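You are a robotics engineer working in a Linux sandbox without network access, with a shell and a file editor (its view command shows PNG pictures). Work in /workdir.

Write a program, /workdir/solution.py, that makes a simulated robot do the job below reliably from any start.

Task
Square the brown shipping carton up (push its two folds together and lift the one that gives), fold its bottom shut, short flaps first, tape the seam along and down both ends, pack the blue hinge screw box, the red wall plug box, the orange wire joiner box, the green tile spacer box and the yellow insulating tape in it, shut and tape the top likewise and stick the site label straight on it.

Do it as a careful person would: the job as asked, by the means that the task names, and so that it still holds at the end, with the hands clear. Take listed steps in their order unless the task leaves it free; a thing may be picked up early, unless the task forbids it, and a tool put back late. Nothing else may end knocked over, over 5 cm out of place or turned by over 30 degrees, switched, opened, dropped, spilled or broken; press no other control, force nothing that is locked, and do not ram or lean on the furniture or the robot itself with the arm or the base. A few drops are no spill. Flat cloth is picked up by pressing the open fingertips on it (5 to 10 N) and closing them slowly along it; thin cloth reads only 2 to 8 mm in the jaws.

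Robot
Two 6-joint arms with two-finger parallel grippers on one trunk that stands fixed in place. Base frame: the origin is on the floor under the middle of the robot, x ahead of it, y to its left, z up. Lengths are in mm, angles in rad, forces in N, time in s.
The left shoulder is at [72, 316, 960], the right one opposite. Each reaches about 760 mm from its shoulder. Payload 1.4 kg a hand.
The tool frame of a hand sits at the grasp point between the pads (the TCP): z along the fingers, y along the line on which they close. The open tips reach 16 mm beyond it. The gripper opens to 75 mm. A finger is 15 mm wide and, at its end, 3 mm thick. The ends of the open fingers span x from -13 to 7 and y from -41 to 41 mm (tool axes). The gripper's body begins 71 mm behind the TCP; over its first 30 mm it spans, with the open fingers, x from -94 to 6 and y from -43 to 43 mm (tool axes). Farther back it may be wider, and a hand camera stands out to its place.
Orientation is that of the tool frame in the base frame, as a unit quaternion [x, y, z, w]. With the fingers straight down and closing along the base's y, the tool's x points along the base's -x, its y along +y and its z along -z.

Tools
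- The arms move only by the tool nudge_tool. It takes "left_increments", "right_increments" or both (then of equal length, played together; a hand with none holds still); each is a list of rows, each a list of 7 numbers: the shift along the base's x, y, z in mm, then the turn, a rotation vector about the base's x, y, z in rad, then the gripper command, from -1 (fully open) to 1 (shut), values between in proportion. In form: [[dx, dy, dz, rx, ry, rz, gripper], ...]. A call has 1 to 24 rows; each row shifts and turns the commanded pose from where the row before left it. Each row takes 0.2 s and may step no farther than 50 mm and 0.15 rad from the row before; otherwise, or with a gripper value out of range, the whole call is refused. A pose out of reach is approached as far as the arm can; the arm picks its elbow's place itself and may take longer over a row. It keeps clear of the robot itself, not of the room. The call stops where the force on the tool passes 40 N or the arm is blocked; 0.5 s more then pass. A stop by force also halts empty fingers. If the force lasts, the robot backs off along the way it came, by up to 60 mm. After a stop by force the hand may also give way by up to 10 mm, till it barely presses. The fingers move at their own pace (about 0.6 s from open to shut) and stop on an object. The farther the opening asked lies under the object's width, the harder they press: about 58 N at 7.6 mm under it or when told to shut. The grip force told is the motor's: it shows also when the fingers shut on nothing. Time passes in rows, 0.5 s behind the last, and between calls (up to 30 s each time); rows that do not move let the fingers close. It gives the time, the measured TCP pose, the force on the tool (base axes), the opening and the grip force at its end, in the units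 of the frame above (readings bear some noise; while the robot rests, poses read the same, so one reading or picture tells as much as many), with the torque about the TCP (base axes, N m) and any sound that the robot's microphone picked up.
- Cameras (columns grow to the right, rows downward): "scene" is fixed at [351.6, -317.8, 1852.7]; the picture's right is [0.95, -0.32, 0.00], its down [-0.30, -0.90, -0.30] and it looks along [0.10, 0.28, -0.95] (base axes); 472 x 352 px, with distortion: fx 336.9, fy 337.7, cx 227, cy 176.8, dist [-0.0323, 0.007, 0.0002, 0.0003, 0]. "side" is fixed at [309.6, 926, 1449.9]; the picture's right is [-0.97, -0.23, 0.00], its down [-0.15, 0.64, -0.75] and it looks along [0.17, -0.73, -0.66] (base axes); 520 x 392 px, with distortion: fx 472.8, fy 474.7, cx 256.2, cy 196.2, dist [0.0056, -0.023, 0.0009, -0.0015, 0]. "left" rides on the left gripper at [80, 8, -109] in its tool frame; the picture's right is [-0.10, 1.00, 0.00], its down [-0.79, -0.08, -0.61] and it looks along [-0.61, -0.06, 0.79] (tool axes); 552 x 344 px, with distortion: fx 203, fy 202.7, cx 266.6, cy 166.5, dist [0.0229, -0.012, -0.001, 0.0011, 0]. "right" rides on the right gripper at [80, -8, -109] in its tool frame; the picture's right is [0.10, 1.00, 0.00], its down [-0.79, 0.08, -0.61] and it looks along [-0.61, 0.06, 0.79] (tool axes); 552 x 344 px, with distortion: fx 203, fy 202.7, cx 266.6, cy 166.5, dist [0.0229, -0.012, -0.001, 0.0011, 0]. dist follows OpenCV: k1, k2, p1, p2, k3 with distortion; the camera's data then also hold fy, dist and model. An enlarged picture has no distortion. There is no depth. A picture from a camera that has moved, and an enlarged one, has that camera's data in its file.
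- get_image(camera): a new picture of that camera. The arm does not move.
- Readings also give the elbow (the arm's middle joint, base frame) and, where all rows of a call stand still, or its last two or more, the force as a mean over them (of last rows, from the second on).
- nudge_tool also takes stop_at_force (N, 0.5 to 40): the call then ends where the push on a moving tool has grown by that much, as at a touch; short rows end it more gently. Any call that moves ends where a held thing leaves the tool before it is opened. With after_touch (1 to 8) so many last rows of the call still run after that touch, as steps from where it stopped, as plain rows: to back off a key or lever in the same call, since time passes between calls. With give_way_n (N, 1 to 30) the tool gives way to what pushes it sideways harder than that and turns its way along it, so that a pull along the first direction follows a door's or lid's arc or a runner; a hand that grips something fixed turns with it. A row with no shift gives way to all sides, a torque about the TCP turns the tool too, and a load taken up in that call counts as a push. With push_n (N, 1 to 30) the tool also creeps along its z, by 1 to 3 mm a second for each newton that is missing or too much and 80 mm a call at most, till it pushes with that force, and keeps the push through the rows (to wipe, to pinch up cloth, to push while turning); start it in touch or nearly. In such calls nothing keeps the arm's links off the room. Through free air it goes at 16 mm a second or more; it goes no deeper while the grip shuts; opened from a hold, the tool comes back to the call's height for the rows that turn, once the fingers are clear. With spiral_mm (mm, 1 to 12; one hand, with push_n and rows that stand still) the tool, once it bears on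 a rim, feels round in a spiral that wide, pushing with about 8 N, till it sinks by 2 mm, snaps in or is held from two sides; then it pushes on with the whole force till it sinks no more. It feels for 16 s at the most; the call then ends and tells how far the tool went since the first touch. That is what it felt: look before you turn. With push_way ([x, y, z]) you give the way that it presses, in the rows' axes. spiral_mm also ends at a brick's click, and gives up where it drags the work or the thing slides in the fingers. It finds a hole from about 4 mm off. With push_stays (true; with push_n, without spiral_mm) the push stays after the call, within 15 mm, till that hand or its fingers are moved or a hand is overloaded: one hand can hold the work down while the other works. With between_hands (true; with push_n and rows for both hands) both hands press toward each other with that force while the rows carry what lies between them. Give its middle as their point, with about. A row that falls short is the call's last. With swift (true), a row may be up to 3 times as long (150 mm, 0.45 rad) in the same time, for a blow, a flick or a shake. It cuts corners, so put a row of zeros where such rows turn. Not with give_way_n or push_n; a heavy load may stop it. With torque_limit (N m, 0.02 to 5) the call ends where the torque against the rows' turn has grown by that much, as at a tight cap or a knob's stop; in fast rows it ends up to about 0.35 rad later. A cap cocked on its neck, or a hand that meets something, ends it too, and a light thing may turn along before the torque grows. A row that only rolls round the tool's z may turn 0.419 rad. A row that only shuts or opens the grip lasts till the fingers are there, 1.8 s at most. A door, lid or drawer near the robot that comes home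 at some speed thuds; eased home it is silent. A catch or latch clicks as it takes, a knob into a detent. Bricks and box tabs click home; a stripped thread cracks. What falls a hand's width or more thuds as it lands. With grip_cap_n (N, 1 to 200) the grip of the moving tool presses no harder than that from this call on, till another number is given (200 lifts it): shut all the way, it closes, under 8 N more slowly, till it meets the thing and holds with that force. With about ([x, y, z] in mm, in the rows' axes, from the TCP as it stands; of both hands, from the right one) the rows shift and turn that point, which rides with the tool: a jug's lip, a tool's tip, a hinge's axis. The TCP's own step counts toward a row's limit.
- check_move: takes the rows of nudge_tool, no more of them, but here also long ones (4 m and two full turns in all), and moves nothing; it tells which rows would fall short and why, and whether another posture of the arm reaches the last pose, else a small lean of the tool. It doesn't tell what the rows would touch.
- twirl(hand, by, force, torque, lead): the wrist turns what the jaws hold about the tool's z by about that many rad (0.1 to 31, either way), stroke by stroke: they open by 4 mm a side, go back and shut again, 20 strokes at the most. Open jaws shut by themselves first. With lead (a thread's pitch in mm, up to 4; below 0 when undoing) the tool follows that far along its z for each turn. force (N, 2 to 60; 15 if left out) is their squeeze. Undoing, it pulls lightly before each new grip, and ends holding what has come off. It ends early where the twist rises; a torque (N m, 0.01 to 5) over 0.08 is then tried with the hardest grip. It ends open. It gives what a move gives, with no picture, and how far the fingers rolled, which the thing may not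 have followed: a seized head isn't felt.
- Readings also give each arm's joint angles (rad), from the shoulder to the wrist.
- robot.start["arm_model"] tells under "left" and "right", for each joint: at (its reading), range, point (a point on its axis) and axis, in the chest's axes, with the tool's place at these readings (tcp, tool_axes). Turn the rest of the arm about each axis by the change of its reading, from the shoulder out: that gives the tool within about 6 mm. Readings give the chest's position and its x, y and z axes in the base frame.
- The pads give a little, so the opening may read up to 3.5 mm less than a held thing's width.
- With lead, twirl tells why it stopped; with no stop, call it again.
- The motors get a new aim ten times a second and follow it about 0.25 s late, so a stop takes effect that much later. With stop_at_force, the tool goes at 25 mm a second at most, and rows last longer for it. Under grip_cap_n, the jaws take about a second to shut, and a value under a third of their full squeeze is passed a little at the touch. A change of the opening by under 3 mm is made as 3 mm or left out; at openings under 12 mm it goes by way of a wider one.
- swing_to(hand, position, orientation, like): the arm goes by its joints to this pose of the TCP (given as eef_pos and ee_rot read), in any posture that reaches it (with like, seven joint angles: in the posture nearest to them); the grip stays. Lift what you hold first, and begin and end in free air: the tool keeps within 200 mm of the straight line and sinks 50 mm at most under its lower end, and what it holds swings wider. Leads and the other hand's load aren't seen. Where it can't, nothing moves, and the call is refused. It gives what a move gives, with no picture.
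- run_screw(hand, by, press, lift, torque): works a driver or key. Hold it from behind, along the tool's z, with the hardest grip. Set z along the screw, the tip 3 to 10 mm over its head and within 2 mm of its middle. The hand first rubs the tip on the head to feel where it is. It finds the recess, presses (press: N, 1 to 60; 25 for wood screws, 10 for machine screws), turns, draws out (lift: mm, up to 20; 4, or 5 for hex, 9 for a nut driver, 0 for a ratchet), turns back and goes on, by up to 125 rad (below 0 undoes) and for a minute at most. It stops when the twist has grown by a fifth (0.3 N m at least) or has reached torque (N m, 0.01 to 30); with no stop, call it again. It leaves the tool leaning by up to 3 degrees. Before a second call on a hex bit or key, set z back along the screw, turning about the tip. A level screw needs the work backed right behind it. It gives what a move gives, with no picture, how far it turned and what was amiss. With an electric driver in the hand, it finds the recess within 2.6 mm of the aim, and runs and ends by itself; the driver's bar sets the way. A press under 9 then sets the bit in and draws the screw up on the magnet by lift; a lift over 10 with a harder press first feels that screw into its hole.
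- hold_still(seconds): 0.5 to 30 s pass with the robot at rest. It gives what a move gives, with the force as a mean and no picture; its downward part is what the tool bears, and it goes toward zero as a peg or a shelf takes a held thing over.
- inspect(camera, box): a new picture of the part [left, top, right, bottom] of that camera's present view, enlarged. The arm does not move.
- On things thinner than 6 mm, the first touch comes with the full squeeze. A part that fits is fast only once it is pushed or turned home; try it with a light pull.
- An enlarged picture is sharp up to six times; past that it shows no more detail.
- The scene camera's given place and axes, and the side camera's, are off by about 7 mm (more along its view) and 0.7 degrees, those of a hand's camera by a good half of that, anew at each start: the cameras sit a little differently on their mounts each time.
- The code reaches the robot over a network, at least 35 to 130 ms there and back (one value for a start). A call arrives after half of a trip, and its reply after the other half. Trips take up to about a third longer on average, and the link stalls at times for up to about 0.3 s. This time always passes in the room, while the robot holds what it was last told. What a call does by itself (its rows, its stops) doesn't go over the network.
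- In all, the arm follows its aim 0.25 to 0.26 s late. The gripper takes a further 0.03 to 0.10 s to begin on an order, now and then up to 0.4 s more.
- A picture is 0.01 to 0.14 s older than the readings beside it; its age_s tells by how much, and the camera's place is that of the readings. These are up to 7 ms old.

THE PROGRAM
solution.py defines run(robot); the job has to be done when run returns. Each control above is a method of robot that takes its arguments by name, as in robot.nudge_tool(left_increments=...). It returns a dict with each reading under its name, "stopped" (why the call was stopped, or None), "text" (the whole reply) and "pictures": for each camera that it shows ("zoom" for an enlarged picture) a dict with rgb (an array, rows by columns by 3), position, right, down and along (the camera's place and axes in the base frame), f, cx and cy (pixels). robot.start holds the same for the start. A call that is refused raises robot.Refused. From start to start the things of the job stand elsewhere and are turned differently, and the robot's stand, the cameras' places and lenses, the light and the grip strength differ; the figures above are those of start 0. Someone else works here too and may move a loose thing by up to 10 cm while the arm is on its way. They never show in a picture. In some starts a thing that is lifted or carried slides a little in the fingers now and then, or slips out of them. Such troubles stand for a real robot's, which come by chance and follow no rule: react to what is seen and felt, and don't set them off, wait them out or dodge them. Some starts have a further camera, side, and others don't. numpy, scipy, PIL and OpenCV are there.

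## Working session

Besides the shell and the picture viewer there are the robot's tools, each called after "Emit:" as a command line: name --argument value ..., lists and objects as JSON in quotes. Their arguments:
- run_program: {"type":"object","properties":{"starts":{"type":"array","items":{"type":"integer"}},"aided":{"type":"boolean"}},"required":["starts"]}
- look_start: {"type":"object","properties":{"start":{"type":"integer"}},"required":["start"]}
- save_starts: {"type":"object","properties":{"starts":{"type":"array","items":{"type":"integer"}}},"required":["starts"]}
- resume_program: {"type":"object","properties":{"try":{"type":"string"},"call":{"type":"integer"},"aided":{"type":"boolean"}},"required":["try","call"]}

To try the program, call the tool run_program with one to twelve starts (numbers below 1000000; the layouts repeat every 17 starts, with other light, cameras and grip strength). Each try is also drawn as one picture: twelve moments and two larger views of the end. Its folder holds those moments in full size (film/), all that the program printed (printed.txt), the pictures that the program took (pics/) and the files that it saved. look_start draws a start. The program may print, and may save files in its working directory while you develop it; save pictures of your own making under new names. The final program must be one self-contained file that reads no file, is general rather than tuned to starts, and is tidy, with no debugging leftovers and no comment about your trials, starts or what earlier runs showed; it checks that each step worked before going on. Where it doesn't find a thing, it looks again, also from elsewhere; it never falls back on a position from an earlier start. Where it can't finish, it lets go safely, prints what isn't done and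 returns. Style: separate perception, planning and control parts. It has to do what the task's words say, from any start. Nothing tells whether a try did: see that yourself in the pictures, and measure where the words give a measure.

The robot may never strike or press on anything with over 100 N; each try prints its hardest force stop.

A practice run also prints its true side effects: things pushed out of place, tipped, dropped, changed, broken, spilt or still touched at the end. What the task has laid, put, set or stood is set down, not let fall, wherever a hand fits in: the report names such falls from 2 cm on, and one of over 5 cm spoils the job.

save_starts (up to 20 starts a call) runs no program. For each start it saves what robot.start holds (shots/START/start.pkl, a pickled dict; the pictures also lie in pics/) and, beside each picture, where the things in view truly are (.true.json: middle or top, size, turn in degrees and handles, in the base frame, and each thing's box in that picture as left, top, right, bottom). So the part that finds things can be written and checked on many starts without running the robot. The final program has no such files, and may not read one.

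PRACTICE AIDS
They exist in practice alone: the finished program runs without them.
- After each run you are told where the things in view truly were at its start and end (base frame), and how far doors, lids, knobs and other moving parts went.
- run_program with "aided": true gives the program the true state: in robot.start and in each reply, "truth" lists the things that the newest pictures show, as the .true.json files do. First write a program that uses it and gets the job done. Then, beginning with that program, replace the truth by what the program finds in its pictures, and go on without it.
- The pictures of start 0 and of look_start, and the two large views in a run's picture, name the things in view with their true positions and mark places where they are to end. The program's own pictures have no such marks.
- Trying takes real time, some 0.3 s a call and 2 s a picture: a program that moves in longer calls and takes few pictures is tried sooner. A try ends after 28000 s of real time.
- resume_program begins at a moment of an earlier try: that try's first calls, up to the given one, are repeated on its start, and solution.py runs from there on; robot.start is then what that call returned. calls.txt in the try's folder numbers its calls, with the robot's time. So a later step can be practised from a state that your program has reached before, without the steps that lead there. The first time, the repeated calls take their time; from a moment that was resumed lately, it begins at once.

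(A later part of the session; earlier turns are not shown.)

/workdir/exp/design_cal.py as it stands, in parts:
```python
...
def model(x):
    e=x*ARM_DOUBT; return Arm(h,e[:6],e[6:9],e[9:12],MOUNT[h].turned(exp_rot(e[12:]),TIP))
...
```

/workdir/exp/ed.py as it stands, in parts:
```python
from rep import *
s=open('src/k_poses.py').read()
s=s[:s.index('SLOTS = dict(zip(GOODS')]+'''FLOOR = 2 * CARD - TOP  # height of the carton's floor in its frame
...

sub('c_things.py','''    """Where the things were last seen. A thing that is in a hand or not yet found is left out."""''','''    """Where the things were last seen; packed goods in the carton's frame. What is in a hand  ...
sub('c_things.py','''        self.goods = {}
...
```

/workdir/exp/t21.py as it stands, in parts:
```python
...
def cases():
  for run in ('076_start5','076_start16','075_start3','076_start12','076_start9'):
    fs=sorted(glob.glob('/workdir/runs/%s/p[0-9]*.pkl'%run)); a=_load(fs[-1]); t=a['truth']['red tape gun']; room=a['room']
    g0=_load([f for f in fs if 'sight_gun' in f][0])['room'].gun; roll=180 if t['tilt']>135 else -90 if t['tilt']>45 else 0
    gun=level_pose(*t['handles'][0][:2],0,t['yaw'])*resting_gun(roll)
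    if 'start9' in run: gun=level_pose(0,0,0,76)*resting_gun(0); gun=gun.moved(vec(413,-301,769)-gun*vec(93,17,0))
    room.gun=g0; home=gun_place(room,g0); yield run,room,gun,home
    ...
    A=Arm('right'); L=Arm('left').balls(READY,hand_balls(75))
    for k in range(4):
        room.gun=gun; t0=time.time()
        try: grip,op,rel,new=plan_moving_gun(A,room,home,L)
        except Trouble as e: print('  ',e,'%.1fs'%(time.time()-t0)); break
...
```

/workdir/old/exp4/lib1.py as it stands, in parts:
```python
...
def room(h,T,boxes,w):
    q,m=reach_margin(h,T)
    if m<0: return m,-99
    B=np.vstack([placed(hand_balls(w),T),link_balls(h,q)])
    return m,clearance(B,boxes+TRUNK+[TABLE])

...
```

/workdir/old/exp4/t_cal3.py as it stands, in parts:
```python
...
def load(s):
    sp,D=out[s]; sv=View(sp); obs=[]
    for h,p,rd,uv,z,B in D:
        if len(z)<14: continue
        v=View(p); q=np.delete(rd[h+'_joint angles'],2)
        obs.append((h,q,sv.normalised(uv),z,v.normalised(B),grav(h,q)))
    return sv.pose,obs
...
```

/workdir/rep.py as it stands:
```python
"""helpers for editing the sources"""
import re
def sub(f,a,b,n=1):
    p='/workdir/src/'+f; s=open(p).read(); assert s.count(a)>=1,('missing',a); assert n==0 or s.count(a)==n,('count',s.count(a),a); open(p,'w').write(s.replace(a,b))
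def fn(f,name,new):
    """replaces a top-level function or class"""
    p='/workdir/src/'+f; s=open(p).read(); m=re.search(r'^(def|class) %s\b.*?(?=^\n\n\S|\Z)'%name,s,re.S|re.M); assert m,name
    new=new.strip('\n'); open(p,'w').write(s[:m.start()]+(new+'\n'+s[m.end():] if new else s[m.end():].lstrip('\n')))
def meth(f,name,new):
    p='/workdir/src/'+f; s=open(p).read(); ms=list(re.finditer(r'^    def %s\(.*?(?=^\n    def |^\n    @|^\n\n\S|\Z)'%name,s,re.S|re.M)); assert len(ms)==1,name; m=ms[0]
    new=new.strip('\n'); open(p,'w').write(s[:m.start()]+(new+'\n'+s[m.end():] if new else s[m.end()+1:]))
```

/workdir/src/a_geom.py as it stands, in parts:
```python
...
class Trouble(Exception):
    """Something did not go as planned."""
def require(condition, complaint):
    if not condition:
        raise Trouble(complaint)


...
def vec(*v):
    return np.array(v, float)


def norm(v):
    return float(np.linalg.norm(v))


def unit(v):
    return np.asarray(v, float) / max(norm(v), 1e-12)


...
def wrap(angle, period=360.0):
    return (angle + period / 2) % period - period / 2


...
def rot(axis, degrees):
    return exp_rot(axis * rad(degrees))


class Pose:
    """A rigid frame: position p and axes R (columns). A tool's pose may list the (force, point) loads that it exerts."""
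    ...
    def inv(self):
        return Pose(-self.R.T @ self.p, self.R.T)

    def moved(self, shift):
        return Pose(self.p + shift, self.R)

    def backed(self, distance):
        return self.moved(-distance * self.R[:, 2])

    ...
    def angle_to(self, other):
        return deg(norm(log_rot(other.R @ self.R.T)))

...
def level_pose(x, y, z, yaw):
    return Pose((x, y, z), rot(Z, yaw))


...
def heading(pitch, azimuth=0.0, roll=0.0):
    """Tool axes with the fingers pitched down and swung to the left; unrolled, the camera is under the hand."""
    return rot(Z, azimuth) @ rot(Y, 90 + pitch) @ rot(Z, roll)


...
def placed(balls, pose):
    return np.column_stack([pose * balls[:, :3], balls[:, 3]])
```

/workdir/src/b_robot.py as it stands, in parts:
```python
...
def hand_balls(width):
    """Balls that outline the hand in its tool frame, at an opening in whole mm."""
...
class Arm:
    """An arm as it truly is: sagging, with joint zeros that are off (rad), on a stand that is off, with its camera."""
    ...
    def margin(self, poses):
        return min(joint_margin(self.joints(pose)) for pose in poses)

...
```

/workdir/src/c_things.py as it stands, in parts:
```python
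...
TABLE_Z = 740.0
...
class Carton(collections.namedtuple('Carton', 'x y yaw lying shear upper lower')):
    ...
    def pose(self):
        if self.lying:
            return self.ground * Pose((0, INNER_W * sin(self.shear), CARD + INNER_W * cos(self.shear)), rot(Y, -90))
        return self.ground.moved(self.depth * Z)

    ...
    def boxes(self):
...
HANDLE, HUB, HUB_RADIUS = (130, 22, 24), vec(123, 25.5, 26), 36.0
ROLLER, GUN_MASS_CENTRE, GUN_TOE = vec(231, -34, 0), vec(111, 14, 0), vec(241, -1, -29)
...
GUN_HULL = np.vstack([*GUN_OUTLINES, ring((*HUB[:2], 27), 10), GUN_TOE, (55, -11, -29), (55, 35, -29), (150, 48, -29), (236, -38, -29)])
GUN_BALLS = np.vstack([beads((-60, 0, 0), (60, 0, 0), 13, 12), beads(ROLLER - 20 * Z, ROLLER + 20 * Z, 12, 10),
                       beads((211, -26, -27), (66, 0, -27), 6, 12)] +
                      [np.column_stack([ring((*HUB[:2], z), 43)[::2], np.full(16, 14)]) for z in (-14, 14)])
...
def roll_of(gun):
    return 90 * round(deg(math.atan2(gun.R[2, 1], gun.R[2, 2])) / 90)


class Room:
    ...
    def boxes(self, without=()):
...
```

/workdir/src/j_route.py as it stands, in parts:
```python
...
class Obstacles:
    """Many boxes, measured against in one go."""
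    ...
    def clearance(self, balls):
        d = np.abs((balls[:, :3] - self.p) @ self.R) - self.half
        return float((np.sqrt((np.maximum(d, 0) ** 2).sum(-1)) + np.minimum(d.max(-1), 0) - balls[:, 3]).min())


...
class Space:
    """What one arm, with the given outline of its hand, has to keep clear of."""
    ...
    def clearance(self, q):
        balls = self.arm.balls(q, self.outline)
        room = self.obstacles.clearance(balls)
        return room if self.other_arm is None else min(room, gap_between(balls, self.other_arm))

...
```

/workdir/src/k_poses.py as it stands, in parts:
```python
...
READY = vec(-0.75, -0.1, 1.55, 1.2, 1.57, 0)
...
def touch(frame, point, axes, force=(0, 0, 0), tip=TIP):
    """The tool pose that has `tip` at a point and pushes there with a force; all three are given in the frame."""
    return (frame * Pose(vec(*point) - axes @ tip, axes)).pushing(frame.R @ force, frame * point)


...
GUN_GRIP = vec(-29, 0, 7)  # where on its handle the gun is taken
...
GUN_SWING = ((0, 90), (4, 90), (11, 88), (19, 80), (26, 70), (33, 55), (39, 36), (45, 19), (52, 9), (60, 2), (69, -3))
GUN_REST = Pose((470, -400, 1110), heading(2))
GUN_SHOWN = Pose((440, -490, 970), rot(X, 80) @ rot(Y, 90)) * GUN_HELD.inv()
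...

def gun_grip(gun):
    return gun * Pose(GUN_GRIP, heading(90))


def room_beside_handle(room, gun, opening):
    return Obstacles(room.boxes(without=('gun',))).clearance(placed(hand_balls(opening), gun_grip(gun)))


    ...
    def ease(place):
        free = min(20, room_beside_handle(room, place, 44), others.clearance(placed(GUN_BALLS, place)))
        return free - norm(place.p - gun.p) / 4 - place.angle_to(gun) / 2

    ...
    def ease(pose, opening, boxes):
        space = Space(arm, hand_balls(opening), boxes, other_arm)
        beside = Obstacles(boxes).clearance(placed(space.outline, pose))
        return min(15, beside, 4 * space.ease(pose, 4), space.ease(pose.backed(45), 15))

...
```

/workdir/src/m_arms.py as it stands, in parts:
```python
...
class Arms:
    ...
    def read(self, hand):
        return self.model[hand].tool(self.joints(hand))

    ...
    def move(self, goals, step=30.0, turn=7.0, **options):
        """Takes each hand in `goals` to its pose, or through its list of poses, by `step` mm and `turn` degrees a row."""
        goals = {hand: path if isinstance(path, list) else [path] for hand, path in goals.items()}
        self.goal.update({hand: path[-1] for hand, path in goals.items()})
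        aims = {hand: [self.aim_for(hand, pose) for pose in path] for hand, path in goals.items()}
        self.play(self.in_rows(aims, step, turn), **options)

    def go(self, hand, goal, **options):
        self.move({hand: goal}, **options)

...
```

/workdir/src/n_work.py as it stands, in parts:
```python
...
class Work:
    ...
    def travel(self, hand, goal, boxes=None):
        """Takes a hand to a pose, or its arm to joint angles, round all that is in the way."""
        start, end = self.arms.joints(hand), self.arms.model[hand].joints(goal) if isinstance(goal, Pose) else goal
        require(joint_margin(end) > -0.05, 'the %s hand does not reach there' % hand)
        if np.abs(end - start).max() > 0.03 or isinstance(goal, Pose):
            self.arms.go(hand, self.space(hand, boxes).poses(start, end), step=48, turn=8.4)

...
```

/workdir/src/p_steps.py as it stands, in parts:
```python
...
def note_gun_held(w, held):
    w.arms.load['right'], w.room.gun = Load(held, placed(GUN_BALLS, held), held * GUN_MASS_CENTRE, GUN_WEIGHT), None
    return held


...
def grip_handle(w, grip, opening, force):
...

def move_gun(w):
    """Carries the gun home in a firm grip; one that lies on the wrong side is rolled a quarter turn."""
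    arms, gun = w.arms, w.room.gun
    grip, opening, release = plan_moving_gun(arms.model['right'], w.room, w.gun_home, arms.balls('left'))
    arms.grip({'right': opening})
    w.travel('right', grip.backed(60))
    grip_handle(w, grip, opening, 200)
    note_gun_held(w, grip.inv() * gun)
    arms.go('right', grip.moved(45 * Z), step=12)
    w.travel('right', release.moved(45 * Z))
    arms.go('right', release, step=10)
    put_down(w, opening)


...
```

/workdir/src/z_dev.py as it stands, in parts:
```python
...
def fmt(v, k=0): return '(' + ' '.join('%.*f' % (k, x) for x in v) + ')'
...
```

```bash
cd /workdir; for r in runs/0[67]*; do grep -H -m2 "left the tool" $r/log.txt 2>/dev/null | grep -v "square_up\|stand_up\|slide_flat\|lowering\|put_gun_back\|swing_over\|carry_by\|pin_lower" | cut -c6-170; done | tail -24; sed -n 136,188p src/p_steps.py
```

```text
063_start0/log.txt:   !! step failed: the move was stopped: stopped in row 13 (right hand): the held thing left the tool; the commanded pose is now the measured one
069_start6/log.txt:#383 take_gun:5 R(400 -353 1033) e(-93 0 -49) F(-0 0 -2) w7.2 stopped in row 4 (right hand): the held thing left the tool; the commanded pose is n
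074_start15/log.txt:#78 take_gun:5 R(482 -374 910) e(-128 1 -86) F(1 -0 -0) w0.0 stopped in row 16 (right hand): the held thing left the tool; the commanded pose is 
075_start15/log.txt:#82 take_gun:5 R(485 -376 914) e(-133 0 -85) F(-1 0 0) w9.5 stopped in row 16 (right hand): the held thing left the tool; the commanded pose is n
075_start16/log.txt:#178 take_gun:5 R(436 -363 808) e(-202 -11 -191) F(2 -0 -1) w9.3 stopped in row 5 (right hand): the held thing left the tool; the commanded pose 
075_start3/log.txt:#126 take_gun:5 R(632 -402 1034) e(1 -4 34) F(-1 0 0) w0.0 stopped in row 10 (right hand): the held thing left the tool; the commanded pose is now
076_start16/log.txt:#583 carton:4 R(539 -386 1147) e(53 14 36) F(2 1 0) w0.0 | S(437 -4) y0.0 s-2 (90 90 90 90) stopped in row 5 (right hand): the held thing left th
076_start5/log.txt:#326 tape_left_half:18 R(491 -402 1159) e(5 -2 48) F(2 -0 0) w0.0 heard: thud stopped in row 8 (right hand): the held thing left the tool; the com
076_start9/log.txt:#408 tape_right_half:12 R(438 -365 1064) e(-0 1 19) F(-0 -0 -0) w0.0 | S(462 -16) y-2.0 s-2 (90 90 90 90) heard: thud stopped in row 13 (right han
def standing(w):
    return not w.carton().lying


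def carry_by_short_flaps(w, carton, target):
    arms, away = w.arms, vec(-15, 0, 48)
    arms.grip(dict.fromkeys(HANDS, 40))
    for hand in HANDS:
        w.travel(hand, on_standing_flap(carton, hand).moved(away))
    arms.move({hand: on_standing_flap(carton, hand) for hand in HANDS}, step=15)
    arms.grip(dict.fromkeys(HANDS, 0), cap=25, rows=4)
    require(min(map(arms.width, HANDS)) > 0.8, 'a short flap is not between the fingers')
    arms.move({hand: [on_standing_flap(at, hand).moved(up * Z) for at, up in ((carton, 8), (target, 8), (target, 0))] for hand in HANDS},
              step=8, turn=3.5)
    arms.grip(dict.fromkeys(HANDS, 30))
    arms.move({hand: on_standing_flap(target, hand).moved(away) for hand in HANDS})


def take_by_end_walls(w, K, x, z, press):
    w.arms.grip(dict.fromkeys(HANDS, 0))
    for hand in HANDS:
        w.travel(hand, on_end_wall(K, hand, x, z, gap=30))
    w.arms.move({hand: [on_end_wall(K, hand, x, z, gap=3), on_end_wall(K, hand, x, z, press=press)] for hand in HANDS}, step=11)


def pliable(carton):
    """Whether the carton is an open tube, which can still be set square."""
    return carton.lower == UP and max(carton.upper) < 15


def put_on_site(w):
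    """Moves the standing carton to where both hands reach all of it, and sets it square."""
    carton = w.carton()
    target = carton.but(x=SITE[0], y=SITE[1], yaw=0, shear=0 if pliable(carton) else carton.shear)
    w.expect(target)
    if pliable(carton):
        carry_by_short_flaps(w, carton, target)
    else:
        K, z = target.pose, 38 if carton.lower == FOLDED else 15
        take_by_end_walls(w, carton.pose, 0, z, 6)
        w.arms.move({hand: [on_end_wall(K, hand, 0, z, press=6), on_end_wall(K, hand, 0, z, gap=30)] for hand in HANDS}, step=8)
    w.suppose(target)


def on_site(w):
    carton = w.carton()
    far, askew = (15, 4) if max(carton.upper) < 15 else (25, 6)
    return norm(SITE - carton[:2]) < far and abs(carton.yaw) < askew and (abs(carton.shear) < 3 or not pliable(carton))


PLACING = Step('setting the carton in place', put_on_site, on_site)
```

```bash
cd /workdir; export OMP_NUM_THREADS=1; cat > /tmp/e.py <<'EOF'
from rep import *
fn('k_poses.py','gun_grip','''
def gun_grip(gun):
    return level_pose(*gun.p, gun.yaw) * Pose(GUN_GRIP, heading(90))
''')
fn('c_things.py','resting_gun','''
def resting_gun(roll, slope=None):
    """The gun on the table under the origin, rolled about its handle; unrolled, it lies on its plate."""
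    slope = np.interp(wrap(roll), (-180, -90, 0, 90, 180), (3.7, 20.7, 0, 6.7, 3.7)) if slope is None else slope
    R = rot(Y, -slope) @ rot(X, roll)
    return Pose((TABLE_Z - (GUN_HULL @ R[2]).min()) * Z, R)
''')
fn('k_poses.py','plan_moving_gun','''
def hand_ease(arm, pose, opening, boxes, other_arm):
    """The room that the hand has at a pose near the table, and on its way there."""
    space = Space(arm, hand_balls(opening), boxes, other_arm)
    return min(15, Obstacles(boxes).clearance(placed(space.outline, pose)), 4 * space.ease(pose, 4), space.ease(pose.backed(45), 15))


def plan_carrying_gun(arm, room, home, other_arm):
    """A firm grip on the gun's handle, the opening for it, where to let go, and how the gun will lie then; or None."""
    gun, others = room.gun, room.boxes(without=('gun',))
    obstacles = Obstacles(others)

    def grips():
        for along, pitch, turn in itertools.product((35, 18, 0, -25), (90, 70, 50), (0, 180)):
            grip = Pose(gun * (along * X) + 4 * Z, heading(pitch, gun.yaw + turn))
            free = {opening: hand_ease(arm, grip, opening, room.boxes(without=('handle',)), other_arm) for opening in (48, 40, 34)}
            opening = max(free, key=lambda opening: free[opening] + opening / 2)
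            if free[opening] > 2:
                yield free[opening] + along / 4 + opening / 2, grip, opening

    def places():
        for (roll, slope, rest), x, y, yaw in itertools.product(RIGHTING[roll_of(gun)], (0, 60, 120), range(-120, 201, 40), range(-90, 91, 30)):
            spot = level_pose(home.p[0] + x, home.p[1] + y, 0, home.yaw + yaw)
            held, lying = spot * resting_gun(roll, slope), spot * resting_gun(rest)
            balls = np.vstack([placed(GUN_BALLS, held), placed(GUN_BALLS, lying)])
            free = obstacles.clearance(balls)
            if free > (20 if roll else 3) and balls[:, 1].min() > room.feeder.p[1] and (roll or norm(lying.p - gun.p) > 15):
                yield min(free, 40 if roll else 3) - math.hypot(x, y) / 5 - abs(yaw) / 4, held, lying

    for (_, grip, opening), (_, held, lying) in sorted(itertools.product(grips(), places()), key=lambda move: -move[0][0] - move[1][0]):
        release = held * gun.inv() * grip
        if release.R[2, 2] < 0 and arm.margin([release, release.moved(45 * Z)]) > 0.1 and hand_ease(arm, release, opening, others, other_arm) > 4:
            return grip, opening, release, lying
    return None


def plan_pushing_gun(arm, room, other_arm):
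    """Where the fingertips start and end a push on the gun's roll that brings it clear of its neighbours."""
    gun, others = room.gun, room.boxes(without=('gun',))
    roll, obstacles = Pose((*(gun * (HUB * (1, 1, 0)))[:2], TABLE_Z + 22)), Obstacles(others)

    def pushes():
        for azimuth, far, pitch, turn in itertools.product(range(0, 360, 20), (50, 90, 130), (90, 60), (0, 180)):
            way = rot(Z, azimuth) @ X
            gaps = [obstacles.clearance(placed(GUN_BALLS, gun.moved(share * far * way))) for share in (0, 0.5, 1)]
            if min(gaps[1:]) > min(gaps[0], 10) and (gun.p + far * way)[0] > 340:
                start, end = (touch(roll, by * way, heading(pitch, azimuth + turn)) for by in (-80, far - 50))
                free = min(hand_ease(arm, start, 40, room.boxes(), other_arm), hand_ease(arm, end, 40, others, other_arm))
                if free > 2:
                    yield free + min(gaps[2], 60) + min(room_beside_handle(room, gun.moved(far * way), 44), 20) - far / 10, start, end

    best = max(pushes(), key=lambda push: push[0], default=None)
    require(best, 'there is no way to move the tape gun from where it lies')
    return best[1:]
''')
sub('k_poses.py',"GUN_REST = ","""# For each side that the gun may lie on: the roll and the slope at which to let go of it, and the side that it settles on then.
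RIGHTING = {0: ((0, 0, 0),), 90: ((35, 0, 0), (48, 0, 0)), -90: ((-35, 0, 0), (-48, 0, 0)), 180: ((-100, 8, -90),), -180: ((-100, 8, -90),)}
GUN_REST = """)
fn('p_steps.py','move_gun','''
def carry_gun(w, grip, opening, release, lying):
    """Carries the gun in a firm grip, lets the table bear it, and draws the fingers off its handle."""
    arms, gun = w.arms, w.room.gun
    arms.grip({'right': opening})
    w.travel('right', grip.backed(60))
    grip_handle(w, grip, opening, 200)
    note_gun_held(w, grip.inv() * gun)
    arms.go('right', grip.moved(45 * Z), step=12)
    w.travel('right', release.moved(45 * Z))
    arms.go('right', release, step=10)
    arms.load['right'], w.room.gun = None, lying
    arms.go('right', release, loose=True)
    arms.grip({'right': opening}, rows=3)
    arms.go('right', [release.backed(50), release.backed(70).moved(40 * Z)], step=15)


def push_gun(w, start, end):
    w.arms.grip({'right': 40})
    w.travel('right', start.backed(60))
    w.room.gun = w.room.gun.moved((end.p - start.p) - 30 * unit(end.p - start.p))
    w.arms.go('right', [start, end, end.moved(12 * unit(start.p - end.p)), end.backed(70)], step=12)


def move_gun(w):
    """Brings the gun nearer to lying in its place: one on the wrong side is rolled a quarter turn, one hemmed in is pushed clear."""
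    arm, other_arm = w.arms.model['right'], w.arms.balls('left')
    plan = plan_carrying_gun(arm, w.room, w.gun_home, other_arm)
    if plan:
        carry_gun(w, *plan)
    else:
        push_gun(w, *plan_pushing_gun(arm, w.room, other_arm))
''')
fn('p_steps.py','put_down','')
EOF
python3 /tmp/e.py; python3 - <<'EOF'
s=open('/workdir/exp/t21.py').read()
s=s[:s.index("    for k in range(4):")]+'''    for k in range(5):
        room.gun=gun; t0=time.time()
        plan=plan_carrying_gun(A,room,home,L)
        if plan:
            grip,op,rel,new=plan
            print('   grip',fmt(gun.inv()*grip.p),fmt(grip.R[:,2],1),op,'-> tool',fmt(rel.p),fmt(rel.R[:,2],1),'gun off home',fmt(new.p-home.p),round(new.yaw-home.yaw),roll_of(new),'%.1fs'%(time.time()-t0))
        else:
            try: a,b=plan_pushing_gun(A,room,L)
            except Trouble as e: print('  ',e); break
            new=gun.moved(b.p-a.p-30*unit(b.p-a.p)); print('   push',fmt(a.p),fmt(b.p),fmt(a.R[:,2],1),'%.1fs'%(time.time()-t0))
        gun=new
        if roll_of(gun)==0 and norm(gun.p-home.p)<10 and gun.angle_to(home)<5: break
'''
open('/workdir/exp/t21.py','w').write(s)
EOF
python3 exp/t21.py
```

```text
076_start5 gun (502 -247 760) -57 180 home (309 -392 769) 2 carton S(439 -14) y-0.1 s1 (48 53 71 89) feeder (292 -516 815)
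   grip (0 0 -4) (0.0 -0.0 -1.0) 48 -> tool (367 -196 802) (0.4 0.9 -0.2) gun off home (60 200 3) -30 -90 0.3s
   there is no way to move the tape gun from where it lies
076_start16 gun (480 -161 760) -20 180 home (460 -343 769) 2 carton S(440 -6) y-0.1 s-3 (90 90 90 90) feeder (443 -467 815)
   there is no way to move the tape gun from where it lies
075_start3 gun (427 -396 772) 6 -90 home (447 -417 769) 9 carton L(407 -26) y16.8 s-88 (0 0 0 0) feeder (511 -557 815)
   grip (19 -4 -0) (0.6 0.1 -0.8) 48 -> tool (466 -416 815) (0.2 0.7 -0.7) gun off home (0 0 0) 0 0 0.2s
076_start12 gun (517 -299 769) -10 0 home (498 -218 769) -5 carton S(444 -12) y-0.9 s-2 (47 53 80 88) feeder (492 -397 815)
   grip (-25 0 4) (0.6 -0.1 -0.8) 48 -> tool (473 -216 773) (0.6 -0.1 -0.8) gun off home (0 0 0) 0 0 0.2s
076_start9 gun (407 -395 769) 76 0 home (446 -326 769) -9 carton S(443 -18) y-0.6 s-1 (90 90 90 90) feeder (450 -509 815)
   grip (18 0 4) (0.1 0.3 -0.9) 48 -> tool (464 -329 773) (0.3 -0.1 -0.9) gun off home (0 0 0) 0 0 0.3s
```

```bash
cd /workdir; export OMP_NUM_THREADS=1; cat > /tmp/d.py <<'EOF'
__name__='x'
exec(open('/workdir/exp/t21.py').read())
arm=Arm('right'); other_arm=Arm('left').balls(READY,hand_balls(75))
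run,room,gun,home=list(cases())[1]; room.gun=gun; others=room.boxes(without=('gun',))
print(fmt(room.board.p),room.board.yaw)
roll, obstacles = Pose((*(gun * (HUB * (1, 1, 0)))[:2], TABLE_Z + 22)), Obstacles(others); print(roll.p)
for azimuth in range(220,360,20):
    way = rot(Z, azimuth) @ X; far=90
    gaps = [obstacles.clearance(placed(GUN_BALLS, gun.moved(share * far * way))) for share in (0, 0.5, 1)]
    o=[]
    for pitch,turn in itertools.product((90,60),(0,180)):
        start, end = (touch(roll, by * way, heading(pitch, azimuth + turn)) for by in (-80, far - 50))
        sp=Space(arm,hand_balls(40),room.boxes(),other_arm)
        o.append('%4.0f/%4.0f/%4.0f e%4.0f |'%(Obstacles(room.boxes()).clearance(placed(sp.outline,start)),sp.ease(start,4),sp.ease(start.backed(45),15),hand_ease(arm, end, 40, others, other_arm)))
    print(azimuth,fmt(gaps),*o)
EOF
python3 /tmp/d.py; grep -n "def touch" -B3 src/k_poses.py | head; grep -n "^TIP" src/*.py
```

```text
(820 -55 740) 0.0
[ 586.6 -226.9  762. ]
220 (-1 30 60)  -25/-117/-117 e-417 |  -22/ -73/ -73 e -73 |  -20/-130/-131 e-485 |  -27/ -27/  -1 e  15 |
240 (-1 39 47)  -15/ -84/ -84 e-261 |   -6/ -73/ -73 e -73 |   -4/-103/-105 e-352 |  -19/ -19/  -0 e   8 |
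260 (-1 44 43)  -13/ -73/ -73 e  15 |   -6/ -73/ -73 e -73 |   -4/ -79/ -87 e-290 |  -14/ -14/   1 e   9 |
280 (-1 43 59)  -12/ -12/ -73 e-290 |  -13/ -73/ -73 e -73 |   -9/ -73/ -73 e -73 |  -13/ -13/ -73 e-290 |
300 (-1 37 56)  -15/ -15/  -2 e-290 |  -34/ -34/ -29 e -73 |  -33/ -33/ -31 e -66 |  -15/ -63/ -80 e-317 |
320 (-1 26 32)  -17/ -17/  -2 e-290 |  -17/ -66/ -66 e-343 |  -19/ -19/ -19 e -15 |  -13/ -89/ -95 e-419 |
340 (-1 12 18)   -8/  -8/  15 e-290 |   -8/-107/-107 e-483 |   -8/  -8/ -11 e  15 |   -9/-124/-126 e-533 |
13-END_FLAP = {'left': LEFT, 'right': RIGHT}
14-
15-
16:def touch(frame, point, axes, force=(0, 0, 0), tip=TIP):
src/b_robot.py:14:TIP = vec(-2, 0, 16)                           # middle of the shut fingertips, in the tool frame
```

```bash
cd /workdir; export OMP_NUM_THREADS=1; cat > /tmp/e.py <<'EOF'
from rep import *
fn('k_poses.py','plan_pushing_gun','''
def plan_pushing_gun(arm, room, other_arm):
    """Where the shut fingertips start and end a push on the gun's roll that brings it clear of its neighbours, and where it will lie."""
    gun, others = room.gun, room.boxes(without=('gun',))
    roll, obstacles = Pose((*(gun * (HUB * (1, 1, 0)))[:2], TABLE_Z + 26)), Obstacles(others)

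    def pushes():
        for azimuth, far in itertools.product(range(0, 360, 15), (50, 80, 110)):
            way = rot(Z, azimuth) @ X
            before, midway, after = (obstacles.clearance(placed(GUN_BALLS, gun.moved(share * far * way))) for share in (0, 0.5, 1))
            if min(midway, after) > min(before, 10) and (gun.p + far * way)[0] > 340:
                yield min(after, 60) + min(room_beside_handle(room, gun.moved(far * way), 44), 20) - far / 10, way, far

    for _, way, far in sorted(pushes(), key=lambda push: -push[0]):
        for pitch, azimuth, twist in itertools.product((70, 55, 85), (0, 30, -30, 60, -60), (0, 90, -90)):
            start, end = (touch(roll, by * way, heading(pitch, azimuth, twist)) for by in (-78, far - 55))
            if hand_ease(arm, start, 0, room.boxes(), other_arm) > 2 and hand_ease(arm, end, 0, others, other_arm) > 5:
                return start, end, gun.moved(far * way)
    raise Trouble('there is no way to move the tape gun from where it lies')
''')
sub('k_poses.py','''        for (roll, slope, rest), x, y, yaw in itertools.product(RIGHTING[roll_of(gun)], (0, 60, 120), range(-120, 201, 40), range(-90, 91, 30)):
            spot = level_pose(home.p[0] + x, home.p[1] + y, 0, home.yaw + yaw)
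            held, lying = spot * resting_gun(roll, slope), spot * resting_gun(rest)
            balls = np.vstack([placed(GUN_BALLS, held), placed(GUN_BALLS, lying)])
            free = obstacles.clearance(balls)
            if free > (20 if roll else 3) and balls[:, 1].min() > room.feeder.p[1] and (roll or norm(lying.p - gun.p) > 15):
                yield min(free, 40 if roll else 3) - math.hypot(x, y) / 5 - abs(yaw) / 4, held, lying
''','''        spots = [level_pose(x, y, 0, yaw) for x in range(380, 561, 60) for y in range(-480, -199, 40) for yaw in range(-90, 61, 30)]
        for (roll, slope, rest), spot in itertools.product(RIGHTING[roll_of(gun)], [level_pose(*home.p[:2], 0, home.yaw)] + spots):
            held, lying = spot * resting_gun(roll, slope), spot * resting_gun(rest)
            free = min(obstacles.clearance(np.vstack([placed(GUN_BALLS, held), placed(GUN_BALLS, lying)])), room_beside_handle(room, lying, 40))
            if free > (20 if roll else 2) and (roll or norm(lying.p - gun.p) > 15):
                yield min(free, 45 if roll else 2) - norm(lying.p - home.p) / 5 - abs(spot.yaw - home.yaw) / 4, held, lying
''')
fn('p_steps.py','push_gun','''
def push_gun(w, start, end, lying):
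    w.arms.grip({'right': 0})
    w.travel('right', start.backed(60))
    w.room.gun = lying
    w.arms.go('right', [start, end, end.moved(12 * unit(start.p - end.p)), end.backed(70)], step=12)
''')
EOF
python3 /tmp/e.py; sed -i 's/try: a,b=plan_pushing_gun/try: a,b,new=plan_pushing_gun/; s/new=gun.moved(b.p-a.p-30\*unit(b.p-a.p)); //' exp/t21.py; python3 exp/t21.py
```

```text
076_start5 gun (502 -247 760) -57 180 home (309 -392 769) 2 carton S(439 -14) y-0.1 s1 (48 53 71 89) feeder (292 -516 815)
   grip (18 0 -4) (-0.0 0.0 -1.0) 48 -> tool (566 -338 805) (0.8 0.5 -0.2) gun off home (251 72 3) -62 -90 0.4s
   grip (19 -4 0) (0.3 -0.6 -0.8) 48 -> tool (399 -363 815) (0.3 0.6 -0.7) gun off home (71 32 0) -2 0 0.6s
   grip (18 0 4) (0.3 0.0 -0.9) 48 -> tool (327 -391 773) (0.3 0.0 -0.9) gun off home (0 0 0) 0 0 0.3s
076_start16 gun (480 -161 760) -20 180 home (460 -343 769) 2 carton S(440 -6) y-0.1 s-3 (90 90 90 90) feeder (443 -467 815)
   push (502 -210 779) (602 -236 779) (0.5 0.3 -0.8) 2.7s
   there is no way to move the tape gun from where it lies
075_start3 gun (427 -396 772) 6 -90 home (447 -417 769) 9 carton L(407 -26) y16.8 s-88 (0 0 0 0) feeder (511 -557 815)
   grip (19 -4 -0) (0.6 0.1 -0.8) 48 -> tool (519 -403 815) (0.3 0.6 -0.7) gun off home (53 17 0) -9 0 0.5s
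   grip (18 0 4) (0.3 0.0 -0.9) 48 -> tool (464 -414 773) (0.3 0.1 -0.9) gun off home (0 0 0) 0 0 0.3s
076_start12 gun (517 -299 769) -10 0 home (498 -218 769) -5 carton S(444 -12) y-0.9 s-2 (47 53 80 88) feeder (492 -397 815)
   grip (-25 0 4) (0.6 -0.1 -0.8) 48 -> tool (473 -216 773) (0.6 -0.1 -0.8) gun off home (0 0 0) 0 0 0.3s
076_start9 gun (407 -395 769) 76 0 home (446 -326 769) -9 carton S(443 -18) y-0.6 s-1 (90 90 90 90) feeder (450 -509 815)
   grip (18 0 4) (0.1 0.3 -0.9) 48 -> tool (464 -329 773) (0.3 -0.1 -0.9) gun off home (0 0 0) 0 0 0.4s
```

```bash
cd /workdir; export OMP_NUM_THREADS=1; cat > /tmp/e.py <<'EOF'
from rep import *
sub('k_poses.py',"def plan_pushing_gun(arm, room, other_arm):","def plan_pushing_gun(arm, room, home, other_arm):")
sub('p_steps.py',"plan_pushing_gun(arm, w.room, other_arm)","plan_pushing_gun(arm, w.room, w.gun_home, other_arm)")
sub('k_poses.py',"""            if min(midway, after) > min(before, 10) and (gun.p + far * way)[0] > 340:
                yield min(after, 60) + min(room_beside_handle(room, gun.moved(far * way), 44), 20) - far / 10, way, far
""","""            pushed = gun.moved(far * way)
            if min(midway, after) > min(before, 10) and 340 < pushed.p[0] < max(540, gun.p[0]):
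                yield min(after, 50) + min(room_beside_handle(room, pushed, 44), 20) - norm(pushed.p - home.p) / 3, way, far
""")
sub('k_poses.py',"TABLE_Z + 26)), Obstacles(others)","TABLE_Z + 32)), Obstacles(others)")
sub('k_poses.py',"for by in (-78, far - 55))","for by in (-86, far - 55))")
EOF
python3 /tmp/e.py; sed -i 's/plan_pushing_gun(A,room,L)/plan_pushing_gun(A,room,home,L)/' exp/t21.py; python3 exp/t21.py | sed -n 5,10p
cat > exp/t22.py <<'EOF'
__name__='x'
exec(open('/workdir/exp/t21.py').read())
A=Arm('right'); L=Arm('left').balls(READY,hand_balls(75)); rng=np.random.default_rng(int(sys.argv[1])); C=list(cases()); res=[]
while len(res)<int(sys.argv[2]):
    run,room,_,home=C[rng.choice([0,1,3,4])]
    gun=level_pose(0,0,0,rng.uniform(-100,100))*resting_gun(rng.choice([0,180,180,90,-90]))
    gun=gun.moved((vec(rng.uniform(450,620),rng.uniform(-420,-190),0)-gun*GUN_MASS_CENTRE)*(1,1,0))
    if Obstacles(room.boxes(without=('gun',))).clearance(placed(GUN_BALLS,gun))<0: continue
    s='%s %s %d r%d:'%(run[4:],fmt(gun.p[:2]),gun.yaw,roll_of(gun)); t0=time.time(); ok=False
    for k in range(7):
        room.gun=gun
        if norm(gun*HUB-home*HUB)<50 and gun.angle_to(home)<15 and room_beside_handle(room,gun,32)>3: ok=True; break
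        plan=plan_carrying_gun(A,room,home,L)
        if plan: gun=plan[3]; s+=' c%d'%roll_of(gun)
        else:
            try: gun=plan_pushing_gun(A,room,home,L)[2]; s+=' p'
            except Trouble: s+=' X'; break
    res.append(ok)
    if not ok or k>4: print(s,fmt(gun.p[:2]),'%.0fs'%(time.time()-t0),flush=True)
print(sum(res),len(res))
EOF
python3 exp/t22.py 1 25 > /tmp/o1 & python3 exp/t22.py 2 25 > /tmp/o2; wait; cat /tmp/o1 /tmp/o2
```

```text
076_start16 gun (480 -161 760) -20 180 home (460 -343 769) 2 carton S(440 -6) y-0.1 s-3 (90 90 90 90) feeder (443 -467 815)
   push (496 -205 786) (574 -226 786) (0.3 0.0 -0.9) 2.6s
   there is no way to move the tape gun from where it lies
075_start3 gun (427 -396 772) 6 -90 home (447 -417 769) 9 carton L(407 -26) y16.8 s-88 (0 0 0 0) feeder (511 -557 815)
   grip (19 -4 -0) (0.6 0.1 -0.8) 48 -> tool (519 -403 815) (0.3 0.6 -0.7) gun off home (53 17 0) -9 0 0.5s
   grip (18 0 4) (0.3 0.0 -0.9) 48 -> tool (464 -414 773) (0.3 0.1 -0.9) gun off home (0 0 0) 0 0 0.3s
start9 (586 -273) -87 r-90: X (586 -273) 1s
start9 (590 -219) -70 r180: p X (577 -170) 1s
start16 (571 -516) 69 r90: X (571 -516) 1s
22 25
start16 (531 -225) -90 r180: X (531 -225) 0s
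start5 (602 -183) -91 r-90: X (602 -183) 2s
23 25
```

```bash
cd /workdir; export OMP_NUM_THREADS=1; cat > /tmp/d.py <<'EOF'
__name__='x'
exec(open('/workdir/exp/t21.py').read())
arm=Arm('right'); other_arm=Arm('left').balls(READY,hand_balls(75))
run,room,gun,home=list(cases())[1]; room.gun=gun; others=room.boxes(without=('gun',))
roll, obstacles = Pose((*(gun * (HUB * (1, 1, 0)))[:2], TABLE_Z + 32)), Obstacles(others); print(roll.p)
for azimuth in (225,240,255,270):
    way = rot(Z, azimuth) @ X; far=80; o=[]
    for pitch, az, twist in itertools.product((70, 55, 85), (0, 30, -30, 60, -60), (0, 90, -90)):
        start, end = (touch(roll, by * way, heading(pitch, az, twist)) for by in (-86, far - 55))
        sp=Space(arm,hand_balls(0),room.boxes(),other_arm)
        o.append((hand_ease(arm, start, 0, room.boxes(), other_arm),pitch,az,twist,Obstacles(room.boxes()).clearance(placed(sp.outline,start)),Obstacles(others).clearance(placed(sp.outline,start)),arm.margin([start])*100,hand_ease(arm, end, 0, others, other_arm)))
    print(azimuth,[round(obstacles.clearance(placed(GUN_BALLS, gun.moved(s * far * way)))) for s in (0, 0.5, 1)],*[fmt(x) for x in sorted(o)[::-1][:4]])
print(room.boxes()[-7].pose.p, [fmt(b.pose.p) for b in room.boxes()[-9:]])
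EOF
python3 /tmp/d.py
```

```text
[ 586.6 -226.9  772. ]
225 [-1, 29, 58] (-8 55 -30 -90 -2 17 14 -82) (-24 70 0 -90 -6 26 23 15) (-36 55 0 0 -9 6 72 15) (-38 70 30 -90 -10 10 23 15)
240 [-1, 34, 56] (-4 70 0 -90 -1 9 43 15) (-17 55 -30 -90 -1 -1 34 -66) (-24 70 0 90 -6 26 28 5) (-26 55 -30 0 -6 -6 53 3)
255 [-1, 38, 52] (-10 70 30 0 -3 24 31 15) (-19 70 0 90 -5 5 25 7) (-28 55 30 0 -7 6 98 15) (-31 55 60 0 -8 30 73 9)
270 [-1, 39, 58] (-21 70 -30 0 -5 -5 41 15) (-25 70 60 0 -6 10 44 15) (-27 70 30 0 -7 2 59 15) (-30 85 0 90 -7 7 25 15)
[ 533.3 -193.2  790.7] ['(480 -161 760)', '(627 -200 769)', '(533 -193 791)', '(587 -227 768)', '(587 -227 768)', '(587 -227 768)', '(587 -227 768)', '(471 -467 776)', '(904 -55 865)']
```

```bash
cd /workdir; export OMP_NUM_THREADS=1; cat > /tmp/e.py <<'EOF'
from rep import *
sub('k_poses.py',"""        for pitch, azimuth, twist in itertools.product((70, 55, 85), (0, 30, -30, 60, -60), (0, 90, -90)):
            start, end = (touch(roll, by * way, heading(pitch, azimuth, twist)) for by in (-86, far - 55))
""","""        for run_up, pitch, azimuth, twist in itertools.product((80, 105), (70, 55), (0, 30, -30, 60), (0, 90, -90)):
            start, end = (touch(roll, by * way, heading(pitch, azimuth, twist)) for by in (-run_up, far - 55))
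""")
sub('k_poses.py',"itertools.product((35, 18, 0, -25), (90, 70, 50), (0, 180)):\n            grip = Pose(gun * (along * X) + 4 * Z, heading(pitch, gun.yaw + turn))",
 "itertools.product((35, 18, 0, -25, -45), (90, 70, 50), (0, 180), (0, -15, 15)):\n            grip = Pose(gun * (along * X) + 4 * Z, rot(gun.R[:, 0], tilt) @ heading(pitch, gun.yaw + turn))")
sub('k_poses.py',"for along, pitch, turn in","for along, pitch, turn, tilt in")
sub('k_poses.py',"yield free[opening] + along / 4 + opening / 2, grip, opening","yield free[opening] + along / 4 + opening / 2 - 2 * abs(tilt), grip, opening")
EOF
python3 /tmp/e.py; python3 exp/t21.py | sed -n 5,10p; python3 exp/t22.py 1 25 > /tmp/o1 & python3 exp/t22.py 2 25 > /tmp/o2; wait; cat /tmp/o1 /tmp/o2; ls runs | grep "^07[56]" | tr '\n' ' '; grep -n "resume at\|left the tool" runs/076_start{5,16,9,12}/log.txt | grep -v "^[^=]*== [0-8] " | cut -c6-110
```

```text
076_start16 gun (480 -161 760) -20 180 home (460 -343 769) 2 carton S(440 -6) y-0.1 s-3 (90 90 90 90) feeder (443 -467 815)
   push (607 -129 786) (574 -255 786) (0.3 0.2 -0.9) 0.9s
   grip (-25 0 -4) (0.0 -0.0 -1.0) 48 -> tool (357 -231 799) (0.5 0.9 -0.2) gun off home (-80 103 3) -32 -90 0.7s
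   grip (19 -4 0) (0.6 -0.3 -0.8) 48 -> tool (459 -323 815) (0.3 0.6 -0.7) gun off home (-20 23 0) -2 0 0.7s
   grip (18 0 4) (0.3 0.0 -0.9) 48 -> tool (478 -343 773) (0.3 0.0 -0.9) gun off home (0 0 0) 0 0 0.6s
075_start3 gun (427 -396 772) 6 -90 home (447 -417 769) 9 carton L(407 -26) y16.8 s-88 (0 0 0 0) feeder (511 -557 815)
start9 (586 -273) -87 r-90: X (586 -273) 1s
start16 (571 -516) 69 r90: X (571 -516) 1s
23 25
start16 (531 -225) -90 r180: X (531 -225) 1s
24 25
075_start12 075_start13 075_start15 075_start16 075_start3 075_start5 075_start8 076_start10 076_start11 076_start12 076_start13 076_start14 076_start15 076_start16 076_start4 076_start5 076_start7 076_start8 076_start9 076_start5/log.txt:99:== 9 folding the bottom's long flaps (resume at 193, t=280)
076_start5/log.txt:121:== 10 taping the bottom (resume at 234, t=340)
076_start5/log.txt:166:#326 tape_left_half:18 R(491 -402 1159) e(5 -2 48) F(2 -0 0) w0.0 heard: thud stop
076_start5/log.txt:230:== 11 laying it down (resume at 497, t=606)
076_start5/log.txt:243:== 12 standing it upright (resume at 520, t=636)
076_start5/log.txt:255:== 14 packing the blue hinge screw box (resume at 541, t=664)
076_start5/log.txt:269:== 15 packing the red wall plug box (resume at 567, t=699)
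076_start5/log.txt:284:== 16 packing the orange wire joiner box (resume at 597, t=736)
076_start5/log.txt:298:== 17 packing the green tile spacer box (resume at 624, t=769)
076_start5/log.txt:313:== 18 packing the yellow insulating tape (resume at 653, t=806)
076_start5/log.txt:327:== 20 folding the top's left flap (resume at 680, t=840)
076_start5/log.txt:337:== 22 folding the top's right flap (resume at 698, t=872)
076_start5/log.txt:346:== 24 folding the top's long flaps (resume at 713, t=898)
076_start5/log.txt:368:== 25 taping the top (resume at 754, t=956)
076_start5/log.txt:414:== 25 taping the top (resume at 878, t=1052)
076_start5/log.txt:457:== 25 taping the top (resume at 997, t=1144)
076_start5/log.txt:502:== 25 taping the top (resume at 1119, t=1237)
076_start16/log.txt:100:== 9 folding the bottom's long flaps (resume at 195, t=278)
076_start16/log.txt:122:== 10 taping the bottom (resume at 236, t=335)
076_start16/log.txt:183:== 10 taping the bottom (resume at 361, t=493)
076_start16/log.txt:225:== 10 taping the bottom (resume at 447, t=601)
076_start16/log.txt:267:== 10 taping the bottom (resume at 533, t=708)
076_start16/log.txt:292:#583 carton:4 R(539 -386 1147) e(53 14 36) F(2 1 0) w0.0 | S(437 -4) y0.0 s-2 (90
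076_start9/log.txt:101:== 9 folding the bottom's long flaps (resume at 195, t=275)
076_start9/log.txt:123:== 10 taping the bottom (resume at 236, t=333)
076_start9/log.txt:183:== 10 taping the bottom (resume at 359, t=489)
076_start9/log.txt:207:#408 tape_right_half:12 R(438 -365 1064) e(-0 1 19) F(-0 -0 -0) w0.0 | S(462 -16) 
076_start12/log.txt:98:== 9 folding the bottom's long flaps (resume at 191, t=274)
076_start12/log.txt:120:== 10 taping the bottom (resume at 232, t=331)
076_start12/log.txt:177:== 10 taping the bottom (resume at 346, t=421)
076_start12/log.txt:232:== 10 taping the bottom (resume at 448, t=497)
076_start12/log.txt:288:== 10 taping the bottom (resume at 552, t=574)
```

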